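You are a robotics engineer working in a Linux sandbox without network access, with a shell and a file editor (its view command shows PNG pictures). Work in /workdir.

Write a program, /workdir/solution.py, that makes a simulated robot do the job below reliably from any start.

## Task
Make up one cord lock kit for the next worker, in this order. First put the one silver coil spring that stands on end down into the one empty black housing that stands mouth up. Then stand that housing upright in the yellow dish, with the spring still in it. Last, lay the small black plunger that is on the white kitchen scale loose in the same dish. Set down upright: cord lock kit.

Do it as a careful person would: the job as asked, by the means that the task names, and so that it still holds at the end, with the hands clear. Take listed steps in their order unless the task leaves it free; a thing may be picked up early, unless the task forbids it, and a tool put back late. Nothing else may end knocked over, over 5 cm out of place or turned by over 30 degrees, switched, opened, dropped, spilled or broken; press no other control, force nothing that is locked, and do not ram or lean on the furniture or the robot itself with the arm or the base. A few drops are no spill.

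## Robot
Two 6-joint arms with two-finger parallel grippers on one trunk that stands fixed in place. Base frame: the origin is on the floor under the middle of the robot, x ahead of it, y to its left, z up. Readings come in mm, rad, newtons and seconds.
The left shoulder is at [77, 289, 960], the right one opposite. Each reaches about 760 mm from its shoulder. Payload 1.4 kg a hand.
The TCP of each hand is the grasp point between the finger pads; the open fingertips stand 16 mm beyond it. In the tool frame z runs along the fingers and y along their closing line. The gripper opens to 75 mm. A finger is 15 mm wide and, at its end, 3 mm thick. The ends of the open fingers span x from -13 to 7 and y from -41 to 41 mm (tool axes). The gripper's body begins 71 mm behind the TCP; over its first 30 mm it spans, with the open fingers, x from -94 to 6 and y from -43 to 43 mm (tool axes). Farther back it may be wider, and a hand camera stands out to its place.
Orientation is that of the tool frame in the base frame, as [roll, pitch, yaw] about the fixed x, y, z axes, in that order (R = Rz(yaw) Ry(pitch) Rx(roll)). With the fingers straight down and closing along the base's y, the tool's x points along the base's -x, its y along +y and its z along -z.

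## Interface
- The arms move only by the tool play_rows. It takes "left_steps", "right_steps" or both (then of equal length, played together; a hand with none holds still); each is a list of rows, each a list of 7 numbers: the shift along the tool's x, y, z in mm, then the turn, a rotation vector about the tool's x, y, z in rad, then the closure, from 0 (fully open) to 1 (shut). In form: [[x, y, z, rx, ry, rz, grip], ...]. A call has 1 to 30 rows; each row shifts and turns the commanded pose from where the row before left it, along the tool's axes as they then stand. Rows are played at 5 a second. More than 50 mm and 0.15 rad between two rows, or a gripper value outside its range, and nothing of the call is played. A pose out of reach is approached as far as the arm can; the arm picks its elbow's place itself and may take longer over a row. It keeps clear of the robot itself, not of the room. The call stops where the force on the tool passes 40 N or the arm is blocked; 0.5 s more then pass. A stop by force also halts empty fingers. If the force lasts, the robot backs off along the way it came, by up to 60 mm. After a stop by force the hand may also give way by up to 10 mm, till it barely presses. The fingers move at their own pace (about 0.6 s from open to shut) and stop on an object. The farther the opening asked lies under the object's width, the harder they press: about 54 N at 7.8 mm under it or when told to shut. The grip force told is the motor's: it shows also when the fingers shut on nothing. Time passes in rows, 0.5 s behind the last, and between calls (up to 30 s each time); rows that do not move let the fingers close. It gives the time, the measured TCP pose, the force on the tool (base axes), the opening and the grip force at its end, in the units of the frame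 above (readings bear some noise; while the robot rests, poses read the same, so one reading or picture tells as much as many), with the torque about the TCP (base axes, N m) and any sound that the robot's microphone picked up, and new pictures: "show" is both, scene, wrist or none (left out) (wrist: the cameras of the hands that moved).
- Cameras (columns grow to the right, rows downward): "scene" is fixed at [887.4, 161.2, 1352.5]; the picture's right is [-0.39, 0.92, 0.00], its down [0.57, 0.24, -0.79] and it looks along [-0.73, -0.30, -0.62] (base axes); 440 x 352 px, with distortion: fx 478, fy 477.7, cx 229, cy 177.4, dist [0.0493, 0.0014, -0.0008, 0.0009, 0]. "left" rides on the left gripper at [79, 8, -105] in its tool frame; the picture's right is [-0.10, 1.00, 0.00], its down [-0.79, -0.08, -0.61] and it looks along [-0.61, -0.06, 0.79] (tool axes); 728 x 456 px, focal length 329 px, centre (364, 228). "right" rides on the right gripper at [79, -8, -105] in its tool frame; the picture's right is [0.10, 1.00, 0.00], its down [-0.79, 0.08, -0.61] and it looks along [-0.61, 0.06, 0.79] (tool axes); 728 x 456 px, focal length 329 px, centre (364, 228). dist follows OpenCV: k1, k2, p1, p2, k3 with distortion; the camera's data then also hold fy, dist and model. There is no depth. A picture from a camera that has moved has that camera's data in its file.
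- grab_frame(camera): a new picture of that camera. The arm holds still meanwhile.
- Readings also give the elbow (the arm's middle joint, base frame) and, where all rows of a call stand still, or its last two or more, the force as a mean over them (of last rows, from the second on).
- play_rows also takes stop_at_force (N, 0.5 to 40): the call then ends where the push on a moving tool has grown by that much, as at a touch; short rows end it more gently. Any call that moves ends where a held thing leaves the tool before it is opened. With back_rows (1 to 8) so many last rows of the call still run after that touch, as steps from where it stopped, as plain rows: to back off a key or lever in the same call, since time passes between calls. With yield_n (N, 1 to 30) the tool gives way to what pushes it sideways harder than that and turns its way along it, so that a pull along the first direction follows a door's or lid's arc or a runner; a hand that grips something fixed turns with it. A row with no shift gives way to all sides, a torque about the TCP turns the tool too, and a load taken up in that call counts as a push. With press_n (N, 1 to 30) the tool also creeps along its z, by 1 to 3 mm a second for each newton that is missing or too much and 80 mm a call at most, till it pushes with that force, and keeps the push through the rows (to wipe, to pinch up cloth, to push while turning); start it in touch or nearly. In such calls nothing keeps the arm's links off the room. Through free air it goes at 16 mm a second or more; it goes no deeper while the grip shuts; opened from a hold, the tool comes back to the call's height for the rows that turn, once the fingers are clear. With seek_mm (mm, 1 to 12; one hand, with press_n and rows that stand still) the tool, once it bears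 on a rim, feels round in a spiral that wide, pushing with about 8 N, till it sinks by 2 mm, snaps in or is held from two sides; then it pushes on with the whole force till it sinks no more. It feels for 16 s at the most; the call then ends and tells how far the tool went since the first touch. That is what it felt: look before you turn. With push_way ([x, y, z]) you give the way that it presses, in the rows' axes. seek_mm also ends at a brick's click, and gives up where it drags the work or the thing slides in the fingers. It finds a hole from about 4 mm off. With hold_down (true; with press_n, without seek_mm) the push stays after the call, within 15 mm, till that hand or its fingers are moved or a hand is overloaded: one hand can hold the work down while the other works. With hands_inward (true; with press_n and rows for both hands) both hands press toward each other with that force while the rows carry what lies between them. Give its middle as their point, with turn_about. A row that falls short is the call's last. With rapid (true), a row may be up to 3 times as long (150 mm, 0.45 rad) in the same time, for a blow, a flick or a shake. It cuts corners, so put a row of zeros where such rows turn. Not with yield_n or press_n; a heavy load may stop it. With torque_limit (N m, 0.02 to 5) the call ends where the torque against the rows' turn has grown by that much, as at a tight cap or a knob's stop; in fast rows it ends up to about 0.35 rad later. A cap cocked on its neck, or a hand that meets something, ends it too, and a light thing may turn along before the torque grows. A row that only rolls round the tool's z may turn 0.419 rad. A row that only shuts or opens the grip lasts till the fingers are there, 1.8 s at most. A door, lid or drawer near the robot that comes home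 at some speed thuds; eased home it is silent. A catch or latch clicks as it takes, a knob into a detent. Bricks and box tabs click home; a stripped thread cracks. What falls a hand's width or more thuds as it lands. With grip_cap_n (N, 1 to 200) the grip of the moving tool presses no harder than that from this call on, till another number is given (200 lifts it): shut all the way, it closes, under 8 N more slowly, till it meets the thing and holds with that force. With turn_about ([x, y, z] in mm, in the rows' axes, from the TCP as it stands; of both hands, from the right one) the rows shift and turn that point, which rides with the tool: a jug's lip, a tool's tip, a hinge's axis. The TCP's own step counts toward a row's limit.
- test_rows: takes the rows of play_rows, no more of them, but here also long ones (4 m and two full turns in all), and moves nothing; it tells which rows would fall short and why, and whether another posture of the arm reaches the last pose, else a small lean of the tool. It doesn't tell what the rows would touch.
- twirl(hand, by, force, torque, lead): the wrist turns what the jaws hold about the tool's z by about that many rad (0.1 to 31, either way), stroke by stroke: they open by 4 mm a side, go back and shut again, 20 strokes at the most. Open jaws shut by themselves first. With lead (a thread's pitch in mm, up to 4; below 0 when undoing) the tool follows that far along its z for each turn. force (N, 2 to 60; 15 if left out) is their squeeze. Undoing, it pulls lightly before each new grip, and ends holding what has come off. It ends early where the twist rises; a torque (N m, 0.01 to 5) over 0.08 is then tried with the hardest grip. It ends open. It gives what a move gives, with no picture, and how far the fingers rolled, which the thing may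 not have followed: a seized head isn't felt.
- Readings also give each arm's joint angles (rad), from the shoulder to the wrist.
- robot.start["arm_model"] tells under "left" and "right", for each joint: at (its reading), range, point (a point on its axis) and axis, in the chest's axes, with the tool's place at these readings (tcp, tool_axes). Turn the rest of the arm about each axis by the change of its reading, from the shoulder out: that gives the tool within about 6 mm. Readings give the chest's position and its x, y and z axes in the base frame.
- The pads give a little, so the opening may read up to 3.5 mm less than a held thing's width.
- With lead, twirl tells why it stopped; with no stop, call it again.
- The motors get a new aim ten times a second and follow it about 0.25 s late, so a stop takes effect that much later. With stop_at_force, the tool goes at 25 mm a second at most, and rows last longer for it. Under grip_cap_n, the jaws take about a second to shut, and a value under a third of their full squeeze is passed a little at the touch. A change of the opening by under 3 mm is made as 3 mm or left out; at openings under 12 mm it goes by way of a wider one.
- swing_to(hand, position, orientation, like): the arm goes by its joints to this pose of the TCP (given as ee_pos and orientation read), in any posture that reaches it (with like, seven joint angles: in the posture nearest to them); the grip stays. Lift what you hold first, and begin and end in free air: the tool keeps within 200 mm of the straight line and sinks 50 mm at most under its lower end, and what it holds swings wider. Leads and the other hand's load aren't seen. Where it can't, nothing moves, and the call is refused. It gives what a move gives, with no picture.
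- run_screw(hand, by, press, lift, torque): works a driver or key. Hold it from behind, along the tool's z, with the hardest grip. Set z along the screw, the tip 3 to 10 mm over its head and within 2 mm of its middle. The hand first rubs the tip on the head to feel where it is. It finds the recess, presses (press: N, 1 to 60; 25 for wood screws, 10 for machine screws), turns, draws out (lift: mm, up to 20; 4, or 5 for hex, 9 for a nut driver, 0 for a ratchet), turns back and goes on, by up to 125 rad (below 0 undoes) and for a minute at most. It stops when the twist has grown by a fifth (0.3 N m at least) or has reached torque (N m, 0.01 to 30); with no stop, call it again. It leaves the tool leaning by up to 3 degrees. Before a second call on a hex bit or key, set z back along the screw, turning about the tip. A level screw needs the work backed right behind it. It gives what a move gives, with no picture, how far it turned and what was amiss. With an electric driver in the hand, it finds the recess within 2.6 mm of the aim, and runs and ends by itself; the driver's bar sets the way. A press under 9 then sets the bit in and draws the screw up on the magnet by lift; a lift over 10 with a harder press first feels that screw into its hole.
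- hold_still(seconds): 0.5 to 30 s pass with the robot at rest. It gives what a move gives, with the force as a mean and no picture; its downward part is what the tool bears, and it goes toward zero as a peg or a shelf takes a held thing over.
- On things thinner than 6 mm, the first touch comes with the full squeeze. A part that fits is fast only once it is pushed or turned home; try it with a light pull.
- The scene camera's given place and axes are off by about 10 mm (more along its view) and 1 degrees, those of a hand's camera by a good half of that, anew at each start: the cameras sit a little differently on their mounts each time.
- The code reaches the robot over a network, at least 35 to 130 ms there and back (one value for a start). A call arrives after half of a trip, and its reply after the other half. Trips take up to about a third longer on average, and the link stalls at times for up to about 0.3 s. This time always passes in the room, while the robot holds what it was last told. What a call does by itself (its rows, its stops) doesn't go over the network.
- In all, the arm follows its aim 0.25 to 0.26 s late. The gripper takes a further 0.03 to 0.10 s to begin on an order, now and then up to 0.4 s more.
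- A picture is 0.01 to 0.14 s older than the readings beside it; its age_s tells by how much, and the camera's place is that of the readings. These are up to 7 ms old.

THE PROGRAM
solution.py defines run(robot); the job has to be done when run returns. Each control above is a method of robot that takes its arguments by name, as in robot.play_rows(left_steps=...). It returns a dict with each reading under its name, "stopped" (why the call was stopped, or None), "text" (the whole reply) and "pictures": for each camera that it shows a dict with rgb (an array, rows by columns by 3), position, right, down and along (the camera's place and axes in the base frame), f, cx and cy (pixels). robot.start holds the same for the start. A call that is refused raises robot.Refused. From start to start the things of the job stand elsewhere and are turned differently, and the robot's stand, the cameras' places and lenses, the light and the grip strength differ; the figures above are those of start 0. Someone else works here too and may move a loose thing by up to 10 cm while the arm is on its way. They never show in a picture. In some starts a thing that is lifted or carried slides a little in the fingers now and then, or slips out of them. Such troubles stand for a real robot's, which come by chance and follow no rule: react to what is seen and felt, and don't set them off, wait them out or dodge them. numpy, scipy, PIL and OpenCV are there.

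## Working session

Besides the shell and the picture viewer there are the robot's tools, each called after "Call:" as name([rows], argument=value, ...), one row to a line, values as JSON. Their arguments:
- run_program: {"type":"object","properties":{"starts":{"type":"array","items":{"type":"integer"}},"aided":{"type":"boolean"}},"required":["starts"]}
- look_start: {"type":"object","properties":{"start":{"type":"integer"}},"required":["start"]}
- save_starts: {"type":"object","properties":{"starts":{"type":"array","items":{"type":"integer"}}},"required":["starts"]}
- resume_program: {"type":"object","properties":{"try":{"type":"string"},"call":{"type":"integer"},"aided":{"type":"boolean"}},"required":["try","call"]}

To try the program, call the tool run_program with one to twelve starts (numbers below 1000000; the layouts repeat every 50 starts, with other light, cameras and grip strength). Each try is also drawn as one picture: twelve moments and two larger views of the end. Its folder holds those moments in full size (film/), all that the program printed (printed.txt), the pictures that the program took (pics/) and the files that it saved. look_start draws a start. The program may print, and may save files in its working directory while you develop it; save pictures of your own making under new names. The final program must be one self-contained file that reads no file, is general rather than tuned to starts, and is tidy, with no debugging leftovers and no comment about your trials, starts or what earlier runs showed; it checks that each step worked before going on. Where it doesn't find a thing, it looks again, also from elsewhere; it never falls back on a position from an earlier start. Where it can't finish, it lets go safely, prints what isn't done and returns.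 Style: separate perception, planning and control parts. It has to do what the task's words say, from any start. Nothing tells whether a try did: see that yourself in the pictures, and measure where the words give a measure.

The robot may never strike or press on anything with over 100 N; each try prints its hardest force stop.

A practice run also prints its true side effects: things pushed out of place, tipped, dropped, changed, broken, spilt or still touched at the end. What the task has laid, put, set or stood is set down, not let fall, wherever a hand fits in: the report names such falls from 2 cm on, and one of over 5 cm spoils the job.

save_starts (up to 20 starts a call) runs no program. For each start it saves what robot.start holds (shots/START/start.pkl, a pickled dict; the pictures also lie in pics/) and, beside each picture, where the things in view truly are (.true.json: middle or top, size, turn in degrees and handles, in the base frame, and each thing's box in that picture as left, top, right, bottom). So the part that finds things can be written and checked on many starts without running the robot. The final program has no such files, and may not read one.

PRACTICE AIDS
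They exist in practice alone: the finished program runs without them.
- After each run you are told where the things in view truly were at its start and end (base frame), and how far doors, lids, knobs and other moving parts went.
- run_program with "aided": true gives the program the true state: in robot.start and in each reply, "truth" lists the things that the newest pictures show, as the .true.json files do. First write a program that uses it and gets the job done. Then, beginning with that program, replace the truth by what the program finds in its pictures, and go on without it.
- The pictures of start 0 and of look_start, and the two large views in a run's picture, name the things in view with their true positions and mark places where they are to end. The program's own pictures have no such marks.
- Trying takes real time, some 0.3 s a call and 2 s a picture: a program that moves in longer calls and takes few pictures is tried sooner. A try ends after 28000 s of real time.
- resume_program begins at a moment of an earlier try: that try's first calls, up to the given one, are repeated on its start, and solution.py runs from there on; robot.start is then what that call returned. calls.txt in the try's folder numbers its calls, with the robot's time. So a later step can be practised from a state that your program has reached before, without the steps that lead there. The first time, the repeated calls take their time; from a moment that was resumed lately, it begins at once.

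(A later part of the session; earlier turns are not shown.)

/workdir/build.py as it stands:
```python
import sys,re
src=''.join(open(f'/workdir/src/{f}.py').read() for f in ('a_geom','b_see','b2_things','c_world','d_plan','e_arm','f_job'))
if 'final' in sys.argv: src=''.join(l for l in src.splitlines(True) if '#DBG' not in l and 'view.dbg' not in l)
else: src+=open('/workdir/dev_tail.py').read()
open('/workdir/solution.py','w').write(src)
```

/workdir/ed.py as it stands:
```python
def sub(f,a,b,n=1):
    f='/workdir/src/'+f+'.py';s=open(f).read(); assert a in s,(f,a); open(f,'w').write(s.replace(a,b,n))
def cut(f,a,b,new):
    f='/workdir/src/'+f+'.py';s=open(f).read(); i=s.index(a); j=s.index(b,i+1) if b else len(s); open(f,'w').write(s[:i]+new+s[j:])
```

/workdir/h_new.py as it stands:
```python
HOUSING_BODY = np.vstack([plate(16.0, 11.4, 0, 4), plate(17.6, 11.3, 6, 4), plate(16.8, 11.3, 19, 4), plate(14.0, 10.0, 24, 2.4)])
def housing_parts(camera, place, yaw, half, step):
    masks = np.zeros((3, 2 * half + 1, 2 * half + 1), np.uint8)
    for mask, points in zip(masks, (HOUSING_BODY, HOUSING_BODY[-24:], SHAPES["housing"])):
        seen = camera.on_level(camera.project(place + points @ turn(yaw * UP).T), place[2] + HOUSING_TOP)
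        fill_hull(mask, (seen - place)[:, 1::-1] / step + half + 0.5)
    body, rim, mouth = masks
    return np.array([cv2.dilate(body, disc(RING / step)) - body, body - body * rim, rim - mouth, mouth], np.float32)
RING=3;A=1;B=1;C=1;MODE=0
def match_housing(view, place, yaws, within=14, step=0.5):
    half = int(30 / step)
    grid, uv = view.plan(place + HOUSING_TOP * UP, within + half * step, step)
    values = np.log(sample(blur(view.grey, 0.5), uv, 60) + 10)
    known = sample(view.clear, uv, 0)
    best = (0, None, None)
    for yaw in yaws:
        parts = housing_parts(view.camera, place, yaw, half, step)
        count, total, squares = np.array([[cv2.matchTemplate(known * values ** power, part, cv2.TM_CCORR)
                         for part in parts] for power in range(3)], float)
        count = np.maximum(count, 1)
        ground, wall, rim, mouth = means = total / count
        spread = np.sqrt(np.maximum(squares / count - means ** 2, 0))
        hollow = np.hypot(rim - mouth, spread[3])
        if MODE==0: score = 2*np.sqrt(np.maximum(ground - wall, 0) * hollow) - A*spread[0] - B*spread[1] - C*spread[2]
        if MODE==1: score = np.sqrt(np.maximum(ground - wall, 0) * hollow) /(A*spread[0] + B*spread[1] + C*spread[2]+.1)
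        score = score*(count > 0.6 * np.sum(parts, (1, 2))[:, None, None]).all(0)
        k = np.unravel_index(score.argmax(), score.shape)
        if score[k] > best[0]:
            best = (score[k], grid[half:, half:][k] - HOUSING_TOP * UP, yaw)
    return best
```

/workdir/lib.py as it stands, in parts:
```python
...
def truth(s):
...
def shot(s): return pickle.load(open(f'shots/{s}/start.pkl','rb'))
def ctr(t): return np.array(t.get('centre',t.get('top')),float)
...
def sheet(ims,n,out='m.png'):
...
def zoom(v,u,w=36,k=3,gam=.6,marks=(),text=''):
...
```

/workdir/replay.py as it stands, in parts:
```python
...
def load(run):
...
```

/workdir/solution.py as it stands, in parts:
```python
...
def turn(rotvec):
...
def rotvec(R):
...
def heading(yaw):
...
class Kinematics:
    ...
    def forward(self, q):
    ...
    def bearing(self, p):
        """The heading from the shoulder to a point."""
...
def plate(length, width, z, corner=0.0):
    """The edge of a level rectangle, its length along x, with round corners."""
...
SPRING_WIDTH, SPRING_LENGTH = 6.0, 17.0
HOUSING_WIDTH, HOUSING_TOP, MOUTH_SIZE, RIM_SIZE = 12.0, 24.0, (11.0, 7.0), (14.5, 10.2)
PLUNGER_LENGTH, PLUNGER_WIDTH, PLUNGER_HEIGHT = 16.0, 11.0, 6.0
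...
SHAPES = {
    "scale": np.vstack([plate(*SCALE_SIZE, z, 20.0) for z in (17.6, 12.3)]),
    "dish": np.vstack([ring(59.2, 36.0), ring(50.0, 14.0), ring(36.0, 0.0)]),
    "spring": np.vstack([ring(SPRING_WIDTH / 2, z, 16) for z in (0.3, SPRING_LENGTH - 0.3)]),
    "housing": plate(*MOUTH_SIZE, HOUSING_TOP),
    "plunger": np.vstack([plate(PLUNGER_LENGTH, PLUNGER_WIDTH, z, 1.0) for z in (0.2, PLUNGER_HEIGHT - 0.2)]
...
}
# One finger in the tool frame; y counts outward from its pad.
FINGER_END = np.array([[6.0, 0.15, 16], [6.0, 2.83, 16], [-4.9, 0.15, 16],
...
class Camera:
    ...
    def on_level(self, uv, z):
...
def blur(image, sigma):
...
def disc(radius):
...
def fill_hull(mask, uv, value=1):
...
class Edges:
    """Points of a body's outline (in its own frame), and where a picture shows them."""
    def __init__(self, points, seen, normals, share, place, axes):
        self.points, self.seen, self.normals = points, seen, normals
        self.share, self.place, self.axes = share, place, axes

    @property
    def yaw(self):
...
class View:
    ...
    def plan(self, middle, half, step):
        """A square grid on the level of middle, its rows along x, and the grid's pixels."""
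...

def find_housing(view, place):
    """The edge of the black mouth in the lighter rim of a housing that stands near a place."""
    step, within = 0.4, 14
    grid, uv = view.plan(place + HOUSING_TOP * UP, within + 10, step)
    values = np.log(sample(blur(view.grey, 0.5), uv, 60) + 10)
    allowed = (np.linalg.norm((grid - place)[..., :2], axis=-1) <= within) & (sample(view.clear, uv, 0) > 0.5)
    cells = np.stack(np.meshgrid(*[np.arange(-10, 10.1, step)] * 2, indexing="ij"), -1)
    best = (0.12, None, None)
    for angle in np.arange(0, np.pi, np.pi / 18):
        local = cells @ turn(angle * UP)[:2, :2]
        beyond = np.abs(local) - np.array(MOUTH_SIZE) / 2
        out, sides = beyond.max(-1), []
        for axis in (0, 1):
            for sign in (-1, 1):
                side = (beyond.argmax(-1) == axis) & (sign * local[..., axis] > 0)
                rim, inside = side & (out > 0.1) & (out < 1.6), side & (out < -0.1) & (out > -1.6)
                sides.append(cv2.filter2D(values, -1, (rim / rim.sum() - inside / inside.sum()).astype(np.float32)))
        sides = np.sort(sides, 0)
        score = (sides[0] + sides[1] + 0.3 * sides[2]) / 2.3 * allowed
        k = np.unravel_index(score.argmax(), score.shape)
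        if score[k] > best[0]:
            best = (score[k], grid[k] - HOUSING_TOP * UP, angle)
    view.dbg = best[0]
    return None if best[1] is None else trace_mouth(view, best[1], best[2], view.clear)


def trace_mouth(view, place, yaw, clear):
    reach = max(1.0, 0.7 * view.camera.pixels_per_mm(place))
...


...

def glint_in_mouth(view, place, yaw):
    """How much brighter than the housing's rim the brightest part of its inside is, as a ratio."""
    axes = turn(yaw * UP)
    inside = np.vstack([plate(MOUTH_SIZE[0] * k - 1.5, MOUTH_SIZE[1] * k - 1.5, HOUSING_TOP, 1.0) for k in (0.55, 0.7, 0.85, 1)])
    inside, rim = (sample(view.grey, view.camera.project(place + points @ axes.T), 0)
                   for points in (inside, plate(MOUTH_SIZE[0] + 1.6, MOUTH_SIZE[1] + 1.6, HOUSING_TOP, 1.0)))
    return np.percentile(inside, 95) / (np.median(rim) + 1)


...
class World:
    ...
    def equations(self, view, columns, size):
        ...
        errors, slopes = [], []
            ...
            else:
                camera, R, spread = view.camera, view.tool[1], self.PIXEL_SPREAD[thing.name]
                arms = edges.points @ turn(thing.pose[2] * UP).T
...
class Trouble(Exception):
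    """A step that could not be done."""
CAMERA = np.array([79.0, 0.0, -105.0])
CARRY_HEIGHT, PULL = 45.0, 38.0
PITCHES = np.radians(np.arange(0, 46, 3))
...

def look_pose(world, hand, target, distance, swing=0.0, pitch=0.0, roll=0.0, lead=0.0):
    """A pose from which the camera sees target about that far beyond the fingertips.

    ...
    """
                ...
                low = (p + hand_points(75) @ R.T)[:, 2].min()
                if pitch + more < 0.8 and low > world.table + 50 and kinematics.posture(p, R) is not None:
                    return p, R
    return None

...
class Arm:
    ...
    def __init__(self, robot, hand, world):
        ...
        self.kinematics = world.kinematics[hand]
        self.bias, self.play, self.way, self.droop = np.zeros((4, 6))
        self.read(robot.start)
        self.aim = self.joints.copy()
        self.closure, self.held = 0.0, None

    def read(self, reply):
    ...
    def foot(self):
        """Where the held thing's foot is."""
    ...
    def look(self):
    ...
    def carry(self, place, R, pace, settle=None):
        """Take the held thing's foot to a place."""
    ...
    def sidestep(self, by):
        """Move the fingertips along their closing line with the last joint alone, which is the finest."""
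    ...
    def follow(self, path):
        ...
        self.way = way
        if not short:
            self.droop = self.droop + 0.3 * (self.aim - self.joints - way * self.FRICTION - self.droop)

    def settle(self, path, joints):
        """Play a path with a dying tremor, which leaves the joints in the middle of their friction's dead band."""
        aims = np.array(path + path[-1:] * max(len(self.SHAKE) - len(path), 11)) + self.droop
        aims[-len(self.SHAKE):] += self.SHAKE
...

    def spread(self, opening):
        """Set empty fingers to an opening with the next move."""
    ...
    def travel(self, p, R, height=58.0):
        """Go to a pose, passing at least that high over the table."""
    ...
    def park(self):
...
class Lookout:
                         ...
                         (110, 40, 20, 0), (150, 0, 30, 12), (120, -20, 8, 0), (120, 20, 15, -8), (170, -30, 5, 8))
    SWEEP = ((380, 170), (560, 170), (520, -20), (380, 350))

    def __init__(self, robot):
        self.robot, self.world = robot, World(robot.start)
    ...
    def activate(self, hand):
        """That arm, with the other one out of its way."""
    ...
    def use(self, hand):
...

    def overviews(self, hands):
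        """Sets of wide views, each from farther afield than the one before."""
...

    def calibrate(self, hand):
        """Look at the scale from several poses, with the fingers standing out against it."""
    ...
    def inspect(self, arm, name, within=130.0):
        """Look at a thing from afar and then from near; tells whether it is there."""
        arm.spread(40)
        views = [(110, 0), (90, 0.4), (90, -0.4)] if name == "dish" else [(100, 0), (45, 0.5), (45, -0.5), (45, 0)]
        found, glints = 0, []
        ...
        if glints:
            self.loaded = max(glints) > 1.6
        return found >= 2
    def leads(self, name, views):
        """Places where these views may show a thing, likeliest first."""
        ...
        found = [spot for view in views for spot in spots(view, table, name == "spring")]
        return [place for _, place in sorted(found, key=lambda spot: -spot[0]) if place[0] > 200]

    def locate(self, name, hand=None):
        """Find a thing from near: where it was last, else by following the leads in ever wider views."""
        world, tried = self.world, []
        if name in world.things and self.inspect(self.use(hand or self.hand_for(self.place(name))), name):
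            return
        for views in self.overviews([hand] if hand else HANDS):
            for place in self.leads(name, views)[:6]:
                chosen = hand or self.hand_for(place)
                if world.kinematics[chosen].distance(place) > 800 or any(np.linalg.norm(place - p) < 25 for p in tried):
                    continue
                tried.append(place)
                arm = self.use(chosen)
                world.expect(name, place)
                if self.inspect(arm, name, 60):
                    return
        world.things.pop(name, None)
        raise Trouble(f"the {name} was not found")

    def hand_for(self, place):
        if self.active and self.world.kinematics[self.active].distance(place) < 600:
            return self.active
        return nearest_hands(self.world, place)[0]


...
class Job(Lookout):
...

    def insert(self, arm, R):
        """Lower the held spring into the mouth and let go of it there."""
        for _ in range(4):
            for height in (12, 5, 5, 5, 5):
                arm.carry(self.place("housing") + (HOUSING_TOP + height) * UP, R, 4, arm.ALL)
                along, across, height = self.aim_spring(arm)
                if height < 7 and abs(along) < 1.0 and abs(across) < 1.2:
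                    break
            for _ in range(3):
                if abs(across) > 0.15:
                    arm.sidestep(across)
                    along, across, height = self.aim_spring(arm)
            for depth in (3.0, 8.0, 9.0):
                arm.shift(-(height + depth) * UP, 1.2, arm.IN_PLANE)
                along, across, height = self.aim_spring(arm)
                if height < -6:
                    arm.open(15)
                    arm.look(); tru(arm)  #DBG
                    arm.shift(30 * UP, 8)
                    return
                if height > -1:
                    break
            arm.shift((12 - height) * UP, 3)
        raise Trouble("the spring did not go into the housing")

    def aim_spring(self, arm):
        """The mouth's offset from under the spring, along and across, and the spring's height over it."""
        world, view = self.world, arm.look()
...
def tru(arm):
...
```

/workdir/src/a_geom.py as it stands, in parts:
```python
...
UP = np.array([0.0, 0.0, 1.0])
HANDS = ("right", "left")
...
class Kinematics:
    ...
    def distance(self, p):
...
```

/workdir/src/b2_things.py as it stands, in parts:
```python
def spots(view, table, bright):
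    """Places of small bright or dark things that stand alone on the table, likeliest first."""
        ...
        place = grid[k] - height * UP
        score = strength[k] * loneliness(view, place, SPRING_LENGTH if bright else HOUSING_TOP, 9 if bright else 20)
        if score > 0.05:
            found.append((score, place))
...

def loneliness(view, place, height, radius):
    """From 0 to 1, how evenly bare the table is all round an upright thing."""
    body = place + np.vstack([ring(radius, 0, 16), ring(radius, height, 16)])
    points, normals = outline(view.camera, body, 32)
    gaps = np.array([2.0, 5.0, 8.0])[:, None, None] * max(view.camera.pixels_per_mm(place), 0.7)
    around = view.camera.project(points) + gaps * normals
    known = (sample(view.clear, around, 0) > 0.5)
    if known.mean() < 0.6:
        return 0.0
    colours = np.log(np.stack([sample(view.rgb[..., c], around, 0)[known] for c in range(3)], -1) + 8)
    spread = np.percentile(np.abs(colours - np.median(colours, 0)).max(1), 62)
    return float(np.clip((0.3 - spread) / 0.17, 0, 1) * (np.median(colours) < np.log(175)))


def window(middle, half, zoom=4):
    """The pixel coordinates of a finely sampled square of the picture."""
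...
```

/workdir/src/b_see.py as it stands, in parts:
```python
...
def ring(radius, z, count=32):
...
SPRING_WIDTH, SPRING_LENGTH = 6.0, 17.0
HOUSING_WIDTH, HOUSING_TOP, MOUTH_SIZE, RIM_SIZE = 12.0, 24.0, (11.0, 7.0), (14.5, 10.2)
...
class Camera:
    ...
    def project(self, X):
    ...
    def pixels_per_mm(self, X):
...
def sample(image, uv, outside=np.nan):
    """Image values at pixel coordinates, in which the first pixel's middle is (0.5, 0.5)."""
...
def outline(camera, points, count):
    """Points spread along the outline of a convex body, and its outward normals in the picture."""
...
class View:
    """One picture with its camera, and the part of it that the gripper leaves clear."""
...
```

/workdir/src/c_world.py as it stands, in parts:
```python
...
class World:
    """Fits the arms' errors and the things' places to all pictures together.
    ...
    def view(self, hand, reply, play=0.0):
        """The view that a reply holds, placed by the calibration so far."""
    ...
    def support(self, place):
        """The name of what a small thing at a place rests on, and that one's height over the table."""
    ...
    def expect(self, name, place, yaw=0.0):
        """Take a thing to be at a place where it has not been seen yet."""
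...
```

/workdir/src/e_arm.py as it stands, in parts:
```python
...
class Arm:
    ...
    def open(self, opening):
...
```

View /workdir/m.png

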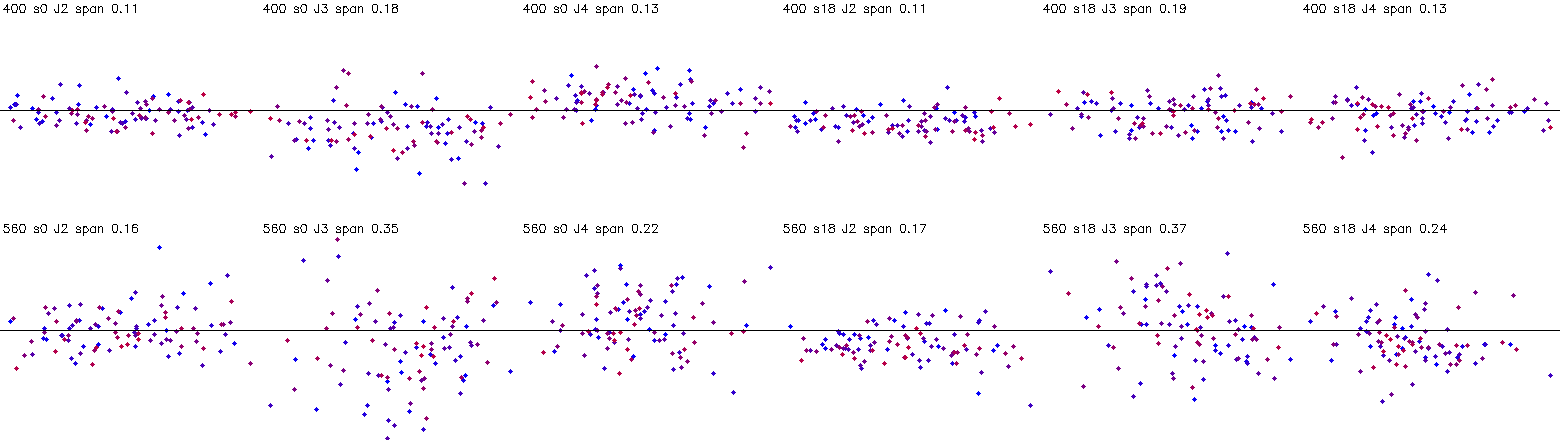

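```bash
cd /workdir && python build.py && cat lib.py | head -30; cat > t28.py <<'E'
from lib import *
import pickle,json
for s in range(35):
    S=pickle.load(open(f'shots/{s}/start.pkl','rb'));W=World(S)
    T={}
    for f in glob.glob(f'shots/{s}/pics/*.true.json'):
        j=json.load(open(f))
        for t in (j if isinstance(j,list) else j['things']): T.setdefault(t['name'],t)
    V=[View(S['pictures']['scene'])]+[W.view(h,S) for h in HANDS];o='%d'%s
    b=ctr(T['green drinking bottle']) if 'green drinking bottle' in T else None
    for name,n in (('spring','coil spring'),('housing','cord lock housing with spring')):
        F=sorted([x for v in V for x in spots(v,750,name=='spring')],key=lambda x:-x[0])
        F=[x for x in F if x[1][0]>200 and min(W.kinematics[h].distance(x[1]) for h in HANDS)<560][:4]
        tp=ctr(T[n]) if n in T else None
        o+=' | %s d%s '%(name[0],'?' if tp is None else round(min(W.kinematics[h].distance(tp) for h in HANDS)))
        for sc,p in F: o+=('T' if tp is not None and np.linalg.norm((p-tp)[:2])<35 else 'f')+'%.2f'%sc+('!' if b is not None and np.linalg.norm((p-b)[:2])<170 else '')+' '
    print(o)
E
python t28.py
```

```text
import pickle,json,glob,sys,time
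for _f in ('a_geom','b_see','b2_things','c_world','d_plan'): exec(compile(open(f'/workdir/src/{_f}.py').read(),_f,'exec'),globals())
np.set_printoptions(suppress=True,linewidth=220,precision=2)
def loadlog(p):
    L=pickle.load(open(p+'/log.pkl','rb'));return L,{t['name']:t for t in L[0][2].get('truth',[])}
def truth(s):
    T={}
    for f in sorted(glob.glob(f'shots/{s}/pics/*.true.json')):
        J=json.load(open(f)); J=J if isinstance(J,list) else J.get('things',J)
        for t in J: T.setdefault(t['name'],t)
    return T
def shot(s): return pickle.load(open(f'shots/{s}/start.pkl','rb'))
def ctr(t): return np.array(t.get('centre',t.get('top')),float)
class Plot:
    def __init__(s,xl,yl,title='',w=400,h=260,gx=None,gy=None):
        s.xl,s.yl,s.w,s.h=xl,yl,w,h;s.im=np.full((h,w,3),255,np.uint8)
        for g,l,ax in((gx,xl,0),(gy,yl,1)):
            if g:
                for t in np.arange(np.ceil(l[0]/g)*g,l[1],g):
                    a,b=(s.px(t,yl[0]),s.px(t,yl[1])) if ax==0 else (s.px(xl[0],t),s.px(xl[1],t))
                    cv2.line(s.im,a,b,(0,0,0) if abs(t)<1e-9 else (220,220,220),1);cv2.putText(s.im,'%g'%round(t,3),(a[0]+2,a[1]-2),0,.35,(90,90,90),1)
        cv2.putText(s.im,title,(30,14),0,.5,(0,0,0),1);cv2.rectangle(s.im,(0,0),(w-1,h-1),(0,0,0))
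    def px(s,x,y): return int((x-s.xl[0])/(s.xl[1]-s.xl[0])*s.w),int((s.yl[1]-y)/(s.yl[1]-s.yl[0])*s.h)
    def dots(s,x,y,c=(255,0,0)):
        for a,b in zip(x,y): cv2.circle(s.im,s.px(a,b),1,c,-1)
def sheet(ims,n,out='m.png'):
    ims=[getattr(i,'im',i) for i in ims]
    while len(ims)%n: ims.append(0*ims[0])
    cv2.imwrite(out,np.vstack([np.hstack(ims[i:i+n]) for i in range(0,len(ims),n)]))
def zoom(v,u,w=36,k=3,gam=.6,marks=(),text=''):
0 | s d429 T1.13 T1.11 T1.03 f0.58  | h d388 T1.15 T0.95 T0.65 f0.63 
1 | s d415 T0.77 f0.75 T0.72 T0.71  | h d399 T1.32 T1.10 T0.61 T0.60 
2 | s d412 f1.02 T0.80 T0.76 f0.25  | h d446 f0.93 T0.68 f0.17 f0.13 
3 | s d427 T0.95 T0.71 f0.70 f0.62  | h d419 f0.72 f0.71 T0.62 f0.59 
4 | s d322 f0.98 T0.85 f0.71 T0.65  | h d414 T1.29 f1.10 T1.03 f0.76 
5 | s d446 f1.05! T0.81 f0.72 T0.51  | h d390 f1.05 T0.90 T0.67 f0.50 
6 | s d462 T0.69 f0.24! f0.20 f0.18  | h d350 T1.19 T0.92 T0.89 f0.38 
7 | s d408 f1.08 f0.84 f0.72 T0.54  | h d390 f1.08 T1.04 f1.01 f0.97 
8 | s d317 T0.85 T0.83 T0.67 f0.56!  | h d421 T1.11 T0.91 f0.19 f0.15 
9 | s d384 f0.98 T0.81 T0.79 f0.17  | h d438 T1.25 T0.93 f0.31 f0.18 
10 | s d283 T0.96 T0.72 f0.62 f0.22  | h d367 T0.94 T0.86 T0.47 f0.17 
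11 | s d388 T0.71 T0.65 T0.61 f0.25!  | h d525 T1.27 T0.64 f0.14 f0.14 
12 | s d380 T0.79 T0.74 T0.63 f0.17  | h d397 T1.32 T1.19 T1.11 f0.56 
13 | s d301 T0.90 T0.89 f0.67 T0.56  | h d273 T1.19 f1.08 T0.81 T0.73 
14 | s d419 T0.85 T0.57 f0.25 f0.19  | h d453 f0.76 T0.51 f0.24 f0.17 
15 | s d366 f1.18 f1.08 T0.78 T0.74  | h d407 T0.99 T0.93 T0.72 f0.67 
16 | s d408 T0.96 f0.72 T0.63 f0.36  | h d572 f0.82 f0.47 f0.28 f0.16 
17 | s d423 f0.80 f0.41 f0.21 f0.13  | h d440 f1.18 f0.25 
18 | s d348 T0.81 T0.78 f0.78 T0.69  | h d417 T1.07 T1.04 T0.72 f0.32 
19 | s d344 T0.81 f0.58 T0.55 T0.55  | h d465 T0.98 T0.68 T0.39 f0.19 
20 | s d379 T0.74 T0.54 T0.54 f0.37!  | h d387 T1.28 T0.85 T0.55 T0.43 
21 | s d306 f0.81! T0.71 T0.64 f0.63!  | h d301 f1.48 T1.39 T1.26 T1.03 
22 | s d482 f0.95 T0.85 f0.80 f0.19  | h d424 T1.18 T0.90 f0.30 f0.19 
23 | s d354 T0.96 T0.81 T0.56 f0.50  | h d407 f1.09 T1.00 T0.75 f0.58! 
24 | s d378 T0.77 T0.77 T0.76 f0.32  | h d404 f1.40 T1.10 T0.53 f0.29 
25 | s d414 T0.87 T0.74 f0.64! f0.58  | h d388 T1.80 T1.02 f0.68 f0.65! 
26 | s d231 T0.82 T0.80 f0.64! T0.60  | h d327 T1.59 T0.89 T0.43 f0.19 
27 | s d411 f0.83 T0.80 T0.74 T0.55  | h d492 T0.76 f0.24 f0.22 f0.20 
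28 | s d292 T0.70 T0.65 f0.17 f0.17  | h d391 T0.95 T0.67 T0.57 f0.24! 
29 | s d229 T0.99 f0.85 T0.79 f0.40  | h d402 T1.01 f0.92 f0.56 f0.22! 
30 | s d412 T0.89 T0.80 f0.76 f0.20  | h d392 T1.14 T0.70 f0.33 
31 | s d340 T0.86 T0.86 f0.71 f0.60  | h d354 T1.52 T1.18 f0.73 T0.60 
32 | s d295 T0.81 f0.61 T0.56 f0.44  | h d413 T1.03 T0.67 f0.62 T0.55 
33 | s d462 T0.86 T0.82 f0.33 f0.19  | h d331 T1.05 T0.61 f0.48 f0.16 
34 | s d345 f0.83 T0.81 T0.68 T0.62  | h d299 T1.44 T0.78 T0.68 f0.52 
```

```bash
cd /workdir && cat > t28.py <<'E'
from lib import *
ims=[]
for s in range(35):
    S=shot(s);W=World(S);T=truth(s)
    V=[View(S['pictures']['scene'])]+[W.view(h,S) for h in HANDS];o='%d'%s
    b=ctr(T['green drinking bottle']) if 'green drinking bottle' in T else None
    for name,n in (('spring','coil spring'),('housing','cord lock housing with spring')):
        F=sorted([(*x,k) for k,v in enumerate(V) for x in spots(v,750,name=='spring')],key=lambda x:-x[0])
        F=[x for x in F if x[1][0]>200 and min(W.kinematics[h].distance(x[1]) for h in HANDS)<640][:4]
        tp=ctr(T[n])
        for sc,p,k in F:
            if np.linalg.norm((p-tp)[:2])>35 and sc>.7:
                ims.append(zoom(V[k],V[k].camera.project(p+10*UP),30,2,.7,[],'%d%s%d %d'%(s,name[0],k,np.linalg.norm((p-tp)[:2]))))
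sheet(ims,12)
E
rm -f m.png; python t28.py
```

```text
(no output)
```

View /workdir/m.png

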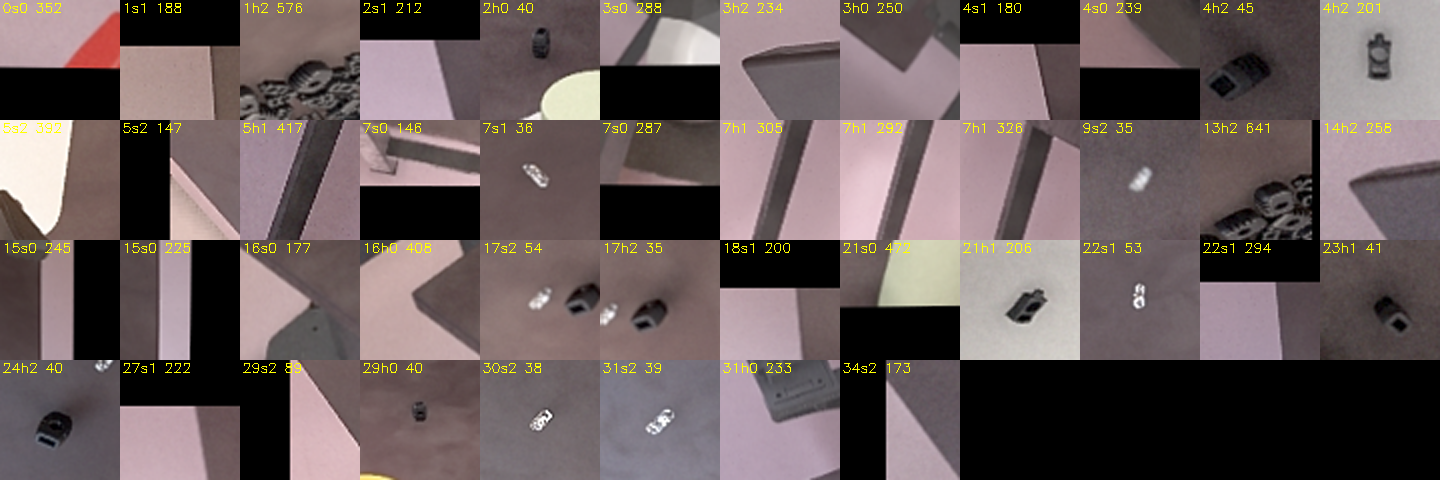

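```bash
cd /workdir && python - <<'E'
from ed import *
cut('b2_things','def loneliness','def window','''def loneliness(view, place, height, radius):
    """From 0 to 1, how evenly bare the table is all round an upright thing."""
    body = place + np.vstack([ring(radius, 0, 16), ring(radius, height, 16)])
    points, normals = outline(view.camera, body, 32)
    gaps = np.array([1.0, 3.0, 6.0])[:, None, None] * max(view.camera.pixels_per_mm(place), 0.7)
    around = view.camera.project(points) + gaps * normals
    clear = sample(view.clear, around)
    if np.isnan(clear).mean() > 0.05 or (clear > 0.5).mean() < 0.6:
        return 0.0
    colours = np.log(np.stack([sample(view.rgb[..., c], around[clear > 0.5]) for c in range(3)], -1) + 8)
    spread = np.percentile(np.abs(colours - np.median(colours, 0)).max(1), [60, 85]).mean()
    return float(np.clip((0.36 - spread) / 0.24, 0, 1) * (np.median(colours) < np.log(175)))


''')
E
cat > t28.py <<'E'
from lib import *
ims=[]
for s in range(35):
    S=shot(s);W=World(S);T=truth(s)
    V=[View(S['pictures']['scene'])]+[W.view(h,S) for h in HANDS];o='%d'%s
    b=ctr(T['green drinking bottle']) if 'green drinking bottle' in T else None
    W.expect('scale',ctr(T['kitchen scale']),np.radians(T['kitchen scale']['yaw']-90))
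    for name,n in (('spring','coil spring'),('housing','cord lock housing with spring')):
        F=sorted([(*x,k) for k,v in enumerate(V) for x in spots(v,750,name=='spring')],key=lambda x:-x[0])
        F=[x for x in F if x[1][0]>200 and min(W.kinematics[h].distance(x[1]) for h in HANDS)<640 and W.support(x[1])[0]=='table'][:4]
        tp=ctr(T[n]);o+='|'
        for sc,p,k in F:
            t=np.linalg.norm((p-tp)[:2])<60
            o+=('T' if t else 'f')+'%d'%(sc*10)+('!' if b is not None and np.linalg.norm((p-b)[:2])<170 else '')
            if not t and sc>.4:
                ims.append(zoom(V[k],V[k].camera.project(p+10*UP),30,2,.7,[],'%d%s%d %d'%(s,name[0],k,np.linalg.norm((p-tp)[:2]))))
    print(o,end='  ')
sheet(ims,12)
E
rm -f m.png; python t28.py
```

```text
0|T11T11T10f3|T10T8  1|T7T7T7f1|T13T10T6T5  2|T7T7f1f1|T6f1f1f1  3|T9T7f2f1|T6f3f2f2  4|T8T6f1f1|T12T11T10f2!  5|T8T5f1f1|T8T6f3f1  6|T6f1f1f1|T11T8T8f1  7|T8T5f1f1|f10T9T8T5  8|T8T8T6f1|T11T9  9|T9T8T7f1|T12T9f1f1  10|T9T7f2f1|T8T3f1f0  11|T7T6T6f1|T2f1f1f1  12|T7T7T6f1|T13T11T11f4!  13|T8T6T2f1|T11T8T7f1  14|T8T5f1f1|T5f1f1f1  15|T7T7T5f1|T9T9T7T6  16|T9T6f2f1|T7f4f2f1  17|T8f1f1|T11f1f1f1  18|T8T7T6f1|T10T10T7f2!  19|T8T5T5f1|T7T5f1f1  20|T7T5T5f1|T9T8T5T3  21|T7T6T5T5|T13T12T10f1  22|T9T8f1f1|T11T8f1f1  23|T9T8T5f3|T10T9T5f1  24|T7T7T7f1|T14T10T5f1  25|T8T7T4f1|T11T10T5f1  26|T8T7T6f1|T13T7T4f1  27|T7T7T5f2|T7f2f1f1  28|T6T6T1f1|f1!T0  29|T9T7f1f1|T10T7f1!f1  30|T8T8T7f2|T11T6T3  31|T8T8T7f2|T12T11T5f2  32|T8T5f3f2|T9T5T5f3  33|T8T8f1f1|T10T6f1f1  34|T8T6T6f1|T12T7T6f1  
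```

View /workdir/m.png

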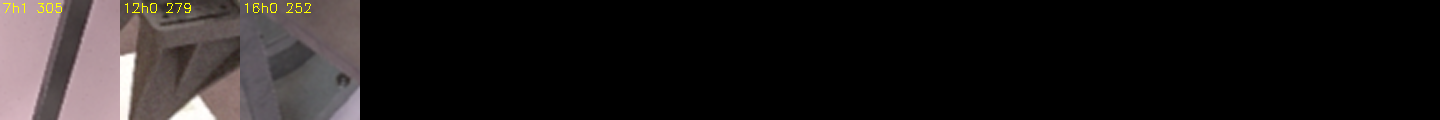

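```bash
cd /workdir && python - <<'E'
from ed import *
sub('b2_things','''        score = strength[k] * loneliness(view, place, SPRING_LENGTH if bright else HOUSING_TOP, 9 if bright else 20)
        if score > 0.05:''','''        score = strength[k] * loneliness(view, place, bright)
        if score > 0.2:''')
cut('b2_things','def loneliness','def window','''def loneliness(view, place, bright):
    """From 0 to 1, how free the table all round a small thing is of anything else as bright, or as dark."""
    radius, height = (9, SPRING_LENGTH) if bright else (20, HOUSING_TOP)
    points, normals = outline(view.camera, place + np.vstack([ring(radius, 0, 16), ring(radius, height, 16)]), 32)
    gaps = np.array([1.0, 3.0, 6.0])[:, None, None] * max(view.camera.pixels_per_mm(place), 0.7)
    around = view.camera.project(points) + gaps * normals
    clear = sample(view.clear, around)
    if np.isnan(clear).mean() > 0.05 or (clear > 0.5).mean() < 0.6:
        return 0.0
    values = np.log(sample(view.rgb.min(2) if bright else view.rgb.max(2), around[clear > 0.5]) + 8)
    excess = (values - np.median(values)) * (1 if bright else -1)
    return float(np.clip((0.42 - np.percentile(excess, 90)) / 0.25, 0, 1) * (np.median(values) < np.log(175)))


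''')
E
rm -f m.png; python t28.py
```

```text
0|T11T11T10f5|T11T9T8T8  1|T7T7T7f2|T13T10T6T6  2|T7T7f5f5|T9T6f6f2  3|T9T7f5f4|f7T6f4f4  4|T8T6f3f3|T12T11T10f7  5|T8T5f4f2|T8T6f2f2  6|T6f3f3f2|T11T9T8f4  7|T8f7f5T5|T9T7T6f2  8|T8T8T6f3|T11T9f4f2  9|T9T8T7f3|T12T9f2  10|T9f8T7f3|T7f4f4!f4  11|T7T6T6f4|T6f2f2  12|T7T7T6f4|T13T11T11f4!  13|T9T8T5f3|T11T8T7f3  14|T8T5|T5f3f3f2  15|T7T7T5f5|T9T9T7T6  16|f11T9T6f3|T7f4f3f2  17|T8f4f3|T11f2  18|T8T7T6f5|T10T10T7f4!  19|T8T5T5f5|T9T5T2  20|f10T7T5T5|T8T5T4T3  21|T7T6T5T5|T13T12T10f2!  22|T9T8f7|T11T8  23|T9T8T5f4|T10T9f6T5  24|T7T7T7f4|T14T10T5f2  25|T8T7T6f2|T10T5f4T3  26|T8T7T6f4|T7f5f4T4  27|T7T7T5f2|T7f3f2f2  28|f9T6T6f4|T9f5f5f3!  29|T9T7f5f5|T10T8f5f3  30|T8T8T7f5|T11T6T3f2  31|T8T8T7f4|T12T11T5f2  32|T8T5f4f3|T9T5f3f3  33|T8T8f3f3|T10T6f3!f2  34|T8f6T6T6|T9T7T6f4!  
```

View /workdir/m.png

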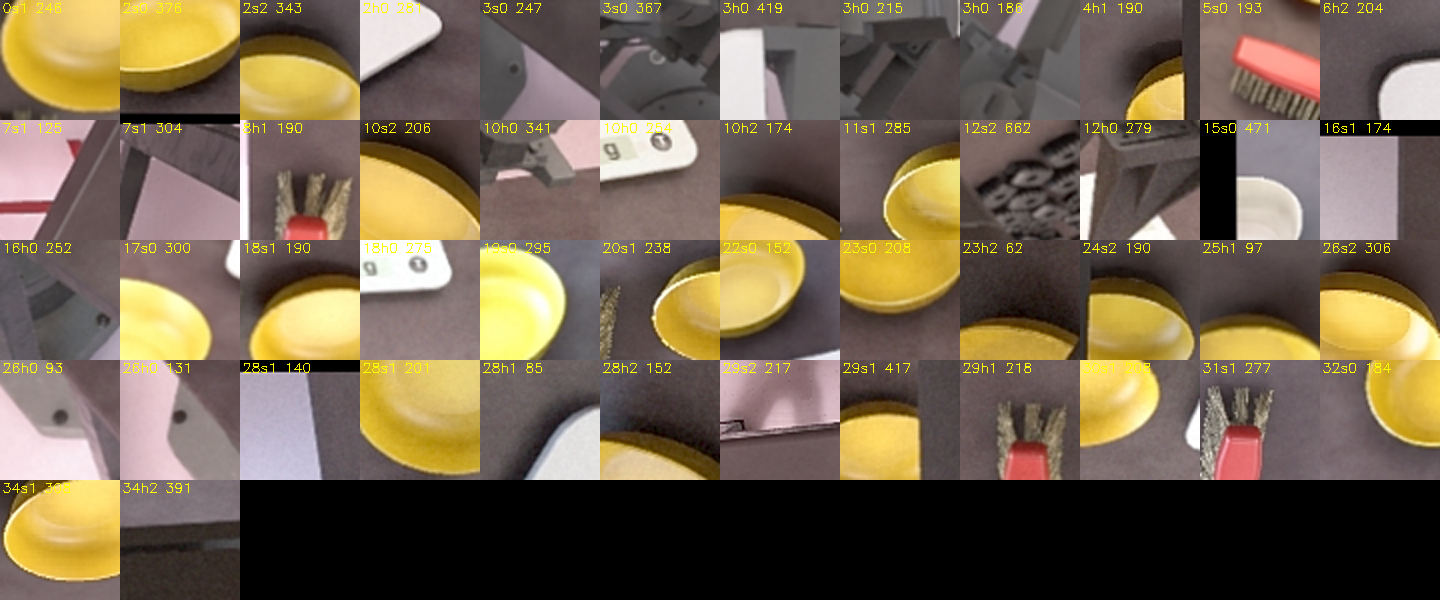

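```bash
cd /workdir && python - <<'E'
from ed import *
sub('b2_things','''        score = strength[k] * loneliness(view, place, bright)
        if score > 0.2:''','''        score = min(strength[k], prominence(view, place, bright))
        if score > 0.15:''')
cut('b2_things','def loneliness','def window','''def prominence(view, place, bright):
    """By how much a small thing is brighter, or darker, than all of the table round it."""
    radius, height = (9, SPRING_LENGTH) if bright else (20, HOUSING_TOP)
    points, normals = outline(view.camera, place + np.vstack([ring(radius, 0, 16), ring(radius, height, 16)]), 32)
    gaps = np.array([1.0, 3.0, 6.0])[:, None, None] * max(view.camera.pixels_per_mm(place), 0.7)
    around = view.camera.project(points) + gaps * normals
    clear = sample(view.clear, around)
    if np.isnan(clear).mean() > 0.05 or (clear > 0.5).mean() < 0.6:
        return 0.0
    own = view.camera.project(place + np.vstack([ring(radius / 5, z * height, 8) for z in (0.3, 0.5, 0.7)]))
    own, around = (np.log(np.stack([sample(view.rgb[..., c], uv, 0) for c in range(3)], -1) + 8)
                   for uv in (own, around[clear > 0.5]))
    ground = np.median(around, 0)
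    if ground.max() > np.log(190) or np.ptp(ground) > 0.45:
        return 0.0
    own, around = (colours.min(1) if bright else -colours.max(1) for colours in (own, around))
    return np.percentile(own, 65) - 2 * np.percentile(around, 90) + np.median(around)


''')
E
rm -f m.png; python t28.py
```

```text
0|T11T10T10|T10T8T7T7  1|T7T7T7|T13T10T4T4  2|T7T7|T8T4f2f2  3|T9T7f2|f7T5f2f2  4|T8T6f2|T12T11T10f6  5|T8T5|T8T6  6|T6|T11T9T7f2  7|T8T5f1|T9T9T6  8|T8T8T6f1|T11T9f3f1  9|T9T7T6|T12T8  10|T9T7f1|T9f3f2!f1  11|T7T6T6|T5T5  12|T7T7T6|T13T11T11f3!  13|T8T8T5|T11T8T6f1!  14|T8T5|T5f2  15|T7T7T5|T9T9T5T3  16|T9T6|T7f2f1f1  17|T7|T11  18|T8T7T6|T10T10T6f2  19|T8T5T5|T9T2T1  20|T7T4T4f1|T8T7T3T1  21|T7T5T5T4|T12T11T10  22|T9T8|T11T8  23|T9T8T5|T10T9f3T2  24|T7T7T7|T14T10T5f2  25|T8T7T5|T12T9T5f3  26|T7T7T6|T16T8f5f4  27|T7T7T5|T7  28|T6T6f3|T11f3f2f1!  29|T9T7f2|T8T6f4f1  30|T8T8T7|T11T5T2  31|T8T7T7f3|T13T11T5  32|T8T5f4|T9T3  33|T8T8|T8T6  34|T8T6T5|T12T7T5f2!  
```

```bash
cd /workdir && python - <<'E'
from ed import *
sub('b2_things','if score > 0.15:','if score > 0.25:')
sub('b_see','HOUSING_WIDTH, HOUSING_TOP, MOUTH_SIZE, RIM_SIZE = 12.0, 24.0, (11.0, 7.0), (14.5, 10.2)','HOUSING_TOP, MOUTH_SIZE = 24.0, (11.0, 7.0)')
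sub('b_see','''# One finger in the tool frame''','''HOUSING_RIM = plate(14.0, 10.0, HOUSING_TOP, 2.4)
HOUSING_BODY = np.vstack([plate(16.0, 11.4, 0, 4), plate(17.6, 11.3, 6, 4), plate(16.8, 11.3, 19, 4), HOUSING_RIM])
# One finger in the tool frame''')
sub('b_see','''        self.share, self.place, self.axes = share, place, axes
''','''        self.share, self.place, self.axes = share, place, axes
        self.roughness = 1.0
''')
sub('c_world','self.PIXEL_SPREAD[thing.name]','self.PIXEL_SPREAD[thing.name] * edges.roughness')
cut('b2_things','def find_housing','def trace_mouth','''def housing_parts(camera, place, yaw, half, step):
    """The cells of a plan on the level of its rim that show a housing's surroundings, wall, rim and mouth."""
    masks = np.zeros((3, 2 * half + 1, 2 * half + 1), np.uint8)
    for mask, points in zip(masks, (HOUSING_BODY, HOUSING_RIM, SHAPES["housing"])):
        seen = camera.on_level(camera.project(place + points @ turn(yaw * UP).T), place[2] + HOUSING_TOP)
        fill_hull(mask, np.clip((seen - place)[:, 1::-1] / step + half + 0.5, -999, 999))
    body, rim, mouth = masks
    return np.array([cv2.dilate(body, disc(3 / step)) - body, body * (1 - rim), rim * (1 - mouth), mouth], np.float32)


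def match_housing(view, place, yaws, within, step):
    """The score, place and yaw at which a dark wall and an even rim round a hollow fit best."""
    half = int(34 / step)
    grid, uv = view.plan(place + HOUSING_TOP * UP, within + half * step, step)
    values, known = np.log(sample(blur(view.rgb.max(2), 0.5), uv, 60) + 10), sample(view.clear, uv, 0)
    best = (-np.inf, place, 0.0)
    for yaw in yaws:
        parts = housing_parts(view.camera, place, yaw, half, step)
        count, total, squares = np.array([[cv2.matchTemplate(known * values ** power, part, cv2.TM_CCORR)
                                           for part in parts] for power in range(3)], float)
        ground, wall, rim, mouth = means = total / np.maximum(count, 1)
        spread = np.sqrt(np.maximum(squares / np.maximum(count, 1) - means ** 2, 0))
        score = 2 * np.sqrt(np.maximum(ground - wall, 0) * np.hypot(rim - mouth, spread[3])) - spread[:3].sum(0)
        score *= (count > 0.6 * parts.sum((1, 2))[:, None, None]).all(0)
        k = np.unravel_index(score.argmax(), score.shape)
        if score[k] > best[0]:
            best = (score[k], grid[half:, half:][k] - HOUSING_TOP * UP, yaw)
    return best


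def find_housing(view, place):
    """The edge of the mouth of a housing that stands near a place; it is rough if the spring glints in it."""
    score, place, yaw = match_housing(view, place, np.arange(18) * np.pi / 18, 14, 0.5)
    score, place, yaw = match_housing(view, place, yaw + np.radians([-6, -3, 0, 3, 6]), 1.5, 0.25)
    view.dbg = score
    if score < 0.3:
        return None
    edges = trace_mouth(view, place, yaw, view.clear) if glint_in_mouth(view, place, yaw) < 1.2 else None
    if edges is None:
        axes = turn(yaw * UP)
        points, normals = outline(view.camera, place + SHAPES["housing"] @ axes.T, 24)
        edges = Edges((points - place) @ axes, view.camera.project(points), normals, 1.0, place, axes)
        edges.roughness = 3.0
    return edges


''')
cut('b2_things','def glint_in_mouth',None,'''def glint_in_mouth(view, place, yaw):
    """How much brighter than the housing's rim the brightest part of its inside is, as a ratio."""
    grid, uv = view.plan(place + HOUSING_TOP * UP, 9, 0.25)
    values = sample(view.rgb.min(2), uv, 0)
    beyond = (np.abs((grid - place) @ turn(yaw * UP))[..., :2] - np.array(MOUTH_SIZE) / 2).max(-1)
    return np.percentile(values[beyond < -0.3], 96) / (np.median(values[(beyond > 0.2) & (beyond < 1.4)]) + 3)
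''')
# arm
cut('e_arm','    SHAKE =','    ALL,','''    SHAKE = np.outer(np.linspace(1.5, 0.3, 24) * np.cos(np.arange(24) * 2 * np.pi / 3),
                     [0.005, 0.016, -0.016, 0.013, 0.007, 0.007])
''')
sub('e_arm','''        self.aim = self.joints.copy()
        self.closure, self.held = 0.0, None
''','''        self.start_afresh()
        self.closure, self.held = 0.0, None

    def start_afresh(self):
        """Take the arm to be commanded to where it is."""
        self.aim, self.way, self.settled = self.joints.copy(), np.zeros(6), np.zeros(6)
        self.command = self.kinematics.forward(self.aim)
''')
sub('e_arm','self.bias, self.play, self.way, self.droop = np.zeros((4, 6))','self.bias, self.play, self.droop = np.zeros((3, 6))')
sub('e_arm','''        if not short:
            self.droop = self.droop + 0.3 * (self.aim - self.joints - way * self.FRICTION - self.droop)
''','')
cut('e_arm','        aims = np.array(path + path[-1:]','    def spread','''        aims = np.vstack([path, path[-1] + self.SHAKE, path[-1]]) + self.droop
        self.send(np.where(joints, aims, self.aim))
        self.way, self.settled = np.where(joints, 0.0, self.way), self.settled + joints
        self.droop = self.droop + joints * (self.aim - self.joints - self.droop) / np.minimum(self.settled + 0.5, 5)

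    def send(self, aims, **options):
        rows = []
        for aim in aims:
            shift, spin = self.step_to(aim)
            parts = 1 + int(max(np.linalg.norm(shift) / 46, np.linalg.norm(spin) / 0.14))
            rows += [self.row_to(q) for q in np.linspace(self.aim, aim, parts + 1)[1:]]
            self.aim = aim
        rows.append([0.0] * 6 + [self.closure])
        for first in range(0, len(rows), 30):
            self.read(self.robot.play_rows(**{self.hand + "_steps": rows[first:first + 30]}, **options))
            if self.reply["stopped"] or "out of reach" in self.reply["text"]:
                self.start_afresh()
                raise Trouble(f"the {self.hand} arm was stopped: {self.reply['stopped'] or 'out of reach'}")
        if self.held and self.opening < 3:
            raise Trouble(f"the {self.held.name} is not in the hand")

    def step_to(self, q):
        (p, R), (to, axes) = self.command, self.kinematics.forward(q)
        return R.T @ (to - p), rotvec(R.T @ axes)

    def row_to(self, q):
        """The next row, in round figures that the robot follows exactly."""
        (p, R), (shift, spin) = self.command, self.step_to(q)
        shift, spin = np.round(shift, 1), np.radians(np.round(np.degrees(spin), 2))
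        self.command = p + R @ shift, R @ turn(spin)
        return [*map(float, shift), *map(float, spin), self.closure]

''')
# job
cut('f_job','    def overviews','    def calibrate(','''    def overviews(self, hands, near=None):
        """Sets of wide views from high up: of the surroundings of a place, or else of the whole table."""
        if near is None:
            yield self.first_views
        for hand in hands:
            side = 1 if hand == "left" else -1
            for x, y in np.array(self.SWEEP) * [1, side] if near is None else near[:2] + self.AROUND:
                pose = look_pose(self.world, hand, np.array([x, y, self.world.table]), 240, lead=0.3, least_height=OVER_ALL)
                if pose is not None:
                    self.activate(hand).travel(*pose, OVER_ALL)
                    yield [self.arms[hand].look()]
        if self.active and not self.arms[self.active].held:
            self.arms[self.active].park()
        yield [View(self.robot.grab_frame(camera="scene")["pictures"]["scene"])]

''')
sub('f_job','''    SWEEP = ((380, 170), (560, 170), (520, -20), (380, 350))
''','''    SWEEP = ((380, 170), (560, 170), (520, -20), (380, 350))
    AROUND = np.array([(0, 0), (-70, 60), (-70, -60), (70, 0)])
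''')
cut('f_job','        return [place for _, place in sorted(found','    def hand_for','''        return [place for _, place in sorted(found, key=lambda spot: -spot[0])
                if place[0] > 200 and self.world.support(place)[0] != "scale"]

    def locate(self, name, hand=None):
        """Find a thing from near: where it was last, else by following the leads in wider views."""
        world, tried = self.world, []
        last = self.place(name) if name in world.things else None
        if last is not None and self.inspect(self.use(hand or self.hand_for(last)), name):
            return
        for views in self.overviews([hand] if hand else HANDS if last is None else [self.active], last):
            for place in self.leads(name, views)[:4]:
                chosen = hand or self.hand_for(place)
                if (world.kinematics[chosen].distance(place) > (800 if name == "dish" else 660)
                        or any(np.linalg.norm(place - p) < 25 for p in tried)
                        or last is not None and np.linalg.norm(place - last) > 200):
                    continue
                tried.append(place)
                arm = self.use(chosen)
                world.expect(name, place)
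                if self.inspect(arm, name, 70):
                    return
        world.things.pop(name, None)
        raise Trouble(f"the {name} was not found")

''')
sub('f_job','self.loaded = max(glints) > 1.6','self.loaded = max(glints) > 1.5')
sub('f_job','(45, 0.5), (45, -0.5)','(45, 0.7), (45, -0.7)')
cut('f_job','    def insert(','    def aim_spring','''    def insert(self, arm, R):
        """Lower the held spring into the mouth and let go of it there."""
        for _ in range(4):
            for hover in (12, 6, 6, 6, 6):
                arm.carry(self.place("housing") + (HOUSING_TOP + hover) * UP, R, 4, arm.ALL)
                along, across, height = self.aim_spring(arm)
                if height < 9 and abs(along) < 2.0 and abs(across) < 1.2:
                    break
            for _ in range(3):
                if abs(across) > 0.2:
                    arm.sidestep(across)
                    along, across, height = self.aim_spring(arm)
            for stage, depth in enumerate((3.5, 8.5, 9.0, 9.0, 9.0)):
                outward = heading(arm.kinematics.bearing(arm.foot()))
                arm.shift(-along * outward - (height + depth) * UP, 2.0, arm.IN_PLANE)
                along, across, height = self.aim_spring(arm)
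                if height < -7 and abs(along) < 1.5:
                    arm.open(15)
                    arm.look(); tru(arm)  #DBG
                    arm.shift(30 * UP, 8)
                    return
                if stage and height > -4:
                    break
            arm.shift((12 - height) * UP, 3)
        raise Trouble("the spring did not go into the housing")

''')
sub('d_plan','CARRY_HEIGHT, PULL = 45.0, 38.0','CARRY_HEIGHT, OVER_ALL, PULL = 45.0, 215.0, 38.0')
sub('d_plan','roll=0.0, lead=0.0):','roll=0.0, lead=0.0, least_height=50.0):')
sub('d_plan','low > world.table + 50','low > world.table + least_height')
E
grep -n "RIM_SIZE\|HOUSING_WIDTH" src/*.py; python build.py && cat > t29.py <<'E'
import pickle
exec(open('solution.py').read())
D=pickle.load(open('hv.pkl','rb'))[:-1];o=[]
for d in D:
    v=View.__new__(View);v.rgb=d['rgb'].astype('f');v.grey=v.rgb.mean(2);v.camera=Camera(*d['cam']);v.clear=d['clear'].astype('f')
    e=find_housing(v,d['place']+[3,-4,0]);print('L' if d['loaded'] else 'e','%.2f'%v.dbg,e and '%.1f r%d g%.1f'%(np.linalg.norm(e.place-d['place']),e.roughness,glint_in_mouth(v,e.place,e.yaw)),end='|')
E
time python t29.py
```

```text
e 0.74 0.1 r1 g1.0|e 0.74 0.0 r1 g1.2|e 0.90 0.1 r1 g0.9|e 1.10 0.0 r1 g0.6|e 1.09 0.0 r1 g0.5|e 0.98 0.0 r1 g0.4|e 0.83 0.1 r1 g0.3|e 1.14 0.0 r1 g0.7|e 1.04 0.1 r1 g0.8|e 1.09 0.0 r1 g0.6|e 1.38 0.0 r1 g0.6|L 0.50 1.8 r3 g3.2|L 0.54 1.0 r3 g2.2|L 0.56 0.7 r3 g3.3|L 0.53 0.2 r3 g2.4|e 1.17 0.0 r1 g0.7|e 1.26 0.0 r1 g0.6|e 1.27 0.1 r1 g0.8|e 0.80 0.0 r1 g0.5|e 0.64 0.0 r1 g0.4|e 0.57 0.0 r1 g0.4|e 0.47 0.0 r1 g0.4|e 1.40 0.0 r1 g0.7|e 1.23 0.0 r1 g0.8|e 1.53 0.0 r1 g0.6|e 1.64 0.0 r1 g0.6|L 0.71 2.2 r3 g2.2|L 0.50 0.4 r3 g2.7|L 0.67 2.7 r3 g2.0|L 0.59 0.6 r3 g4.3|L 0.57 2.1 r3 g2.2|L 0.54 0.8 r3 g2.3|e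 0.93 11.9 r1 g0.8|e 1.03 0.0 r1 g1.0|e 1.08 0.1 r1 g1.0|e 1.04 0.0 r1 g1.0|e 1.29 0.0 r1 g0.5|e 1.18 0.0 r1 g0.4|e 1.15 0.0 r1 g0.5|e 1.12 0.0 r1 g0.4|e 1.30 0.0 r1 g0.6|e 1.18 0.1 r1 g0.8|e 1.26 0.0 r1 g0.5|e 1.50 0.0 r1 g0.5|L 0.66 1.1 r3 g2.7|L 0.70 1.5 r3 g1.6|L 0.73 1.1 r3 g2.7|L 0.74 1.2 r3 g2.1|L 0.78 2.0 r3 g2.4|L 0.78 2.7 r3 g1.3|L 0.70 3.4 r3 g2.2|L 0.83 2.6 r3 g1.6|
real	0m27.688s
user	0m27.056s
sys	0m0.269s
```

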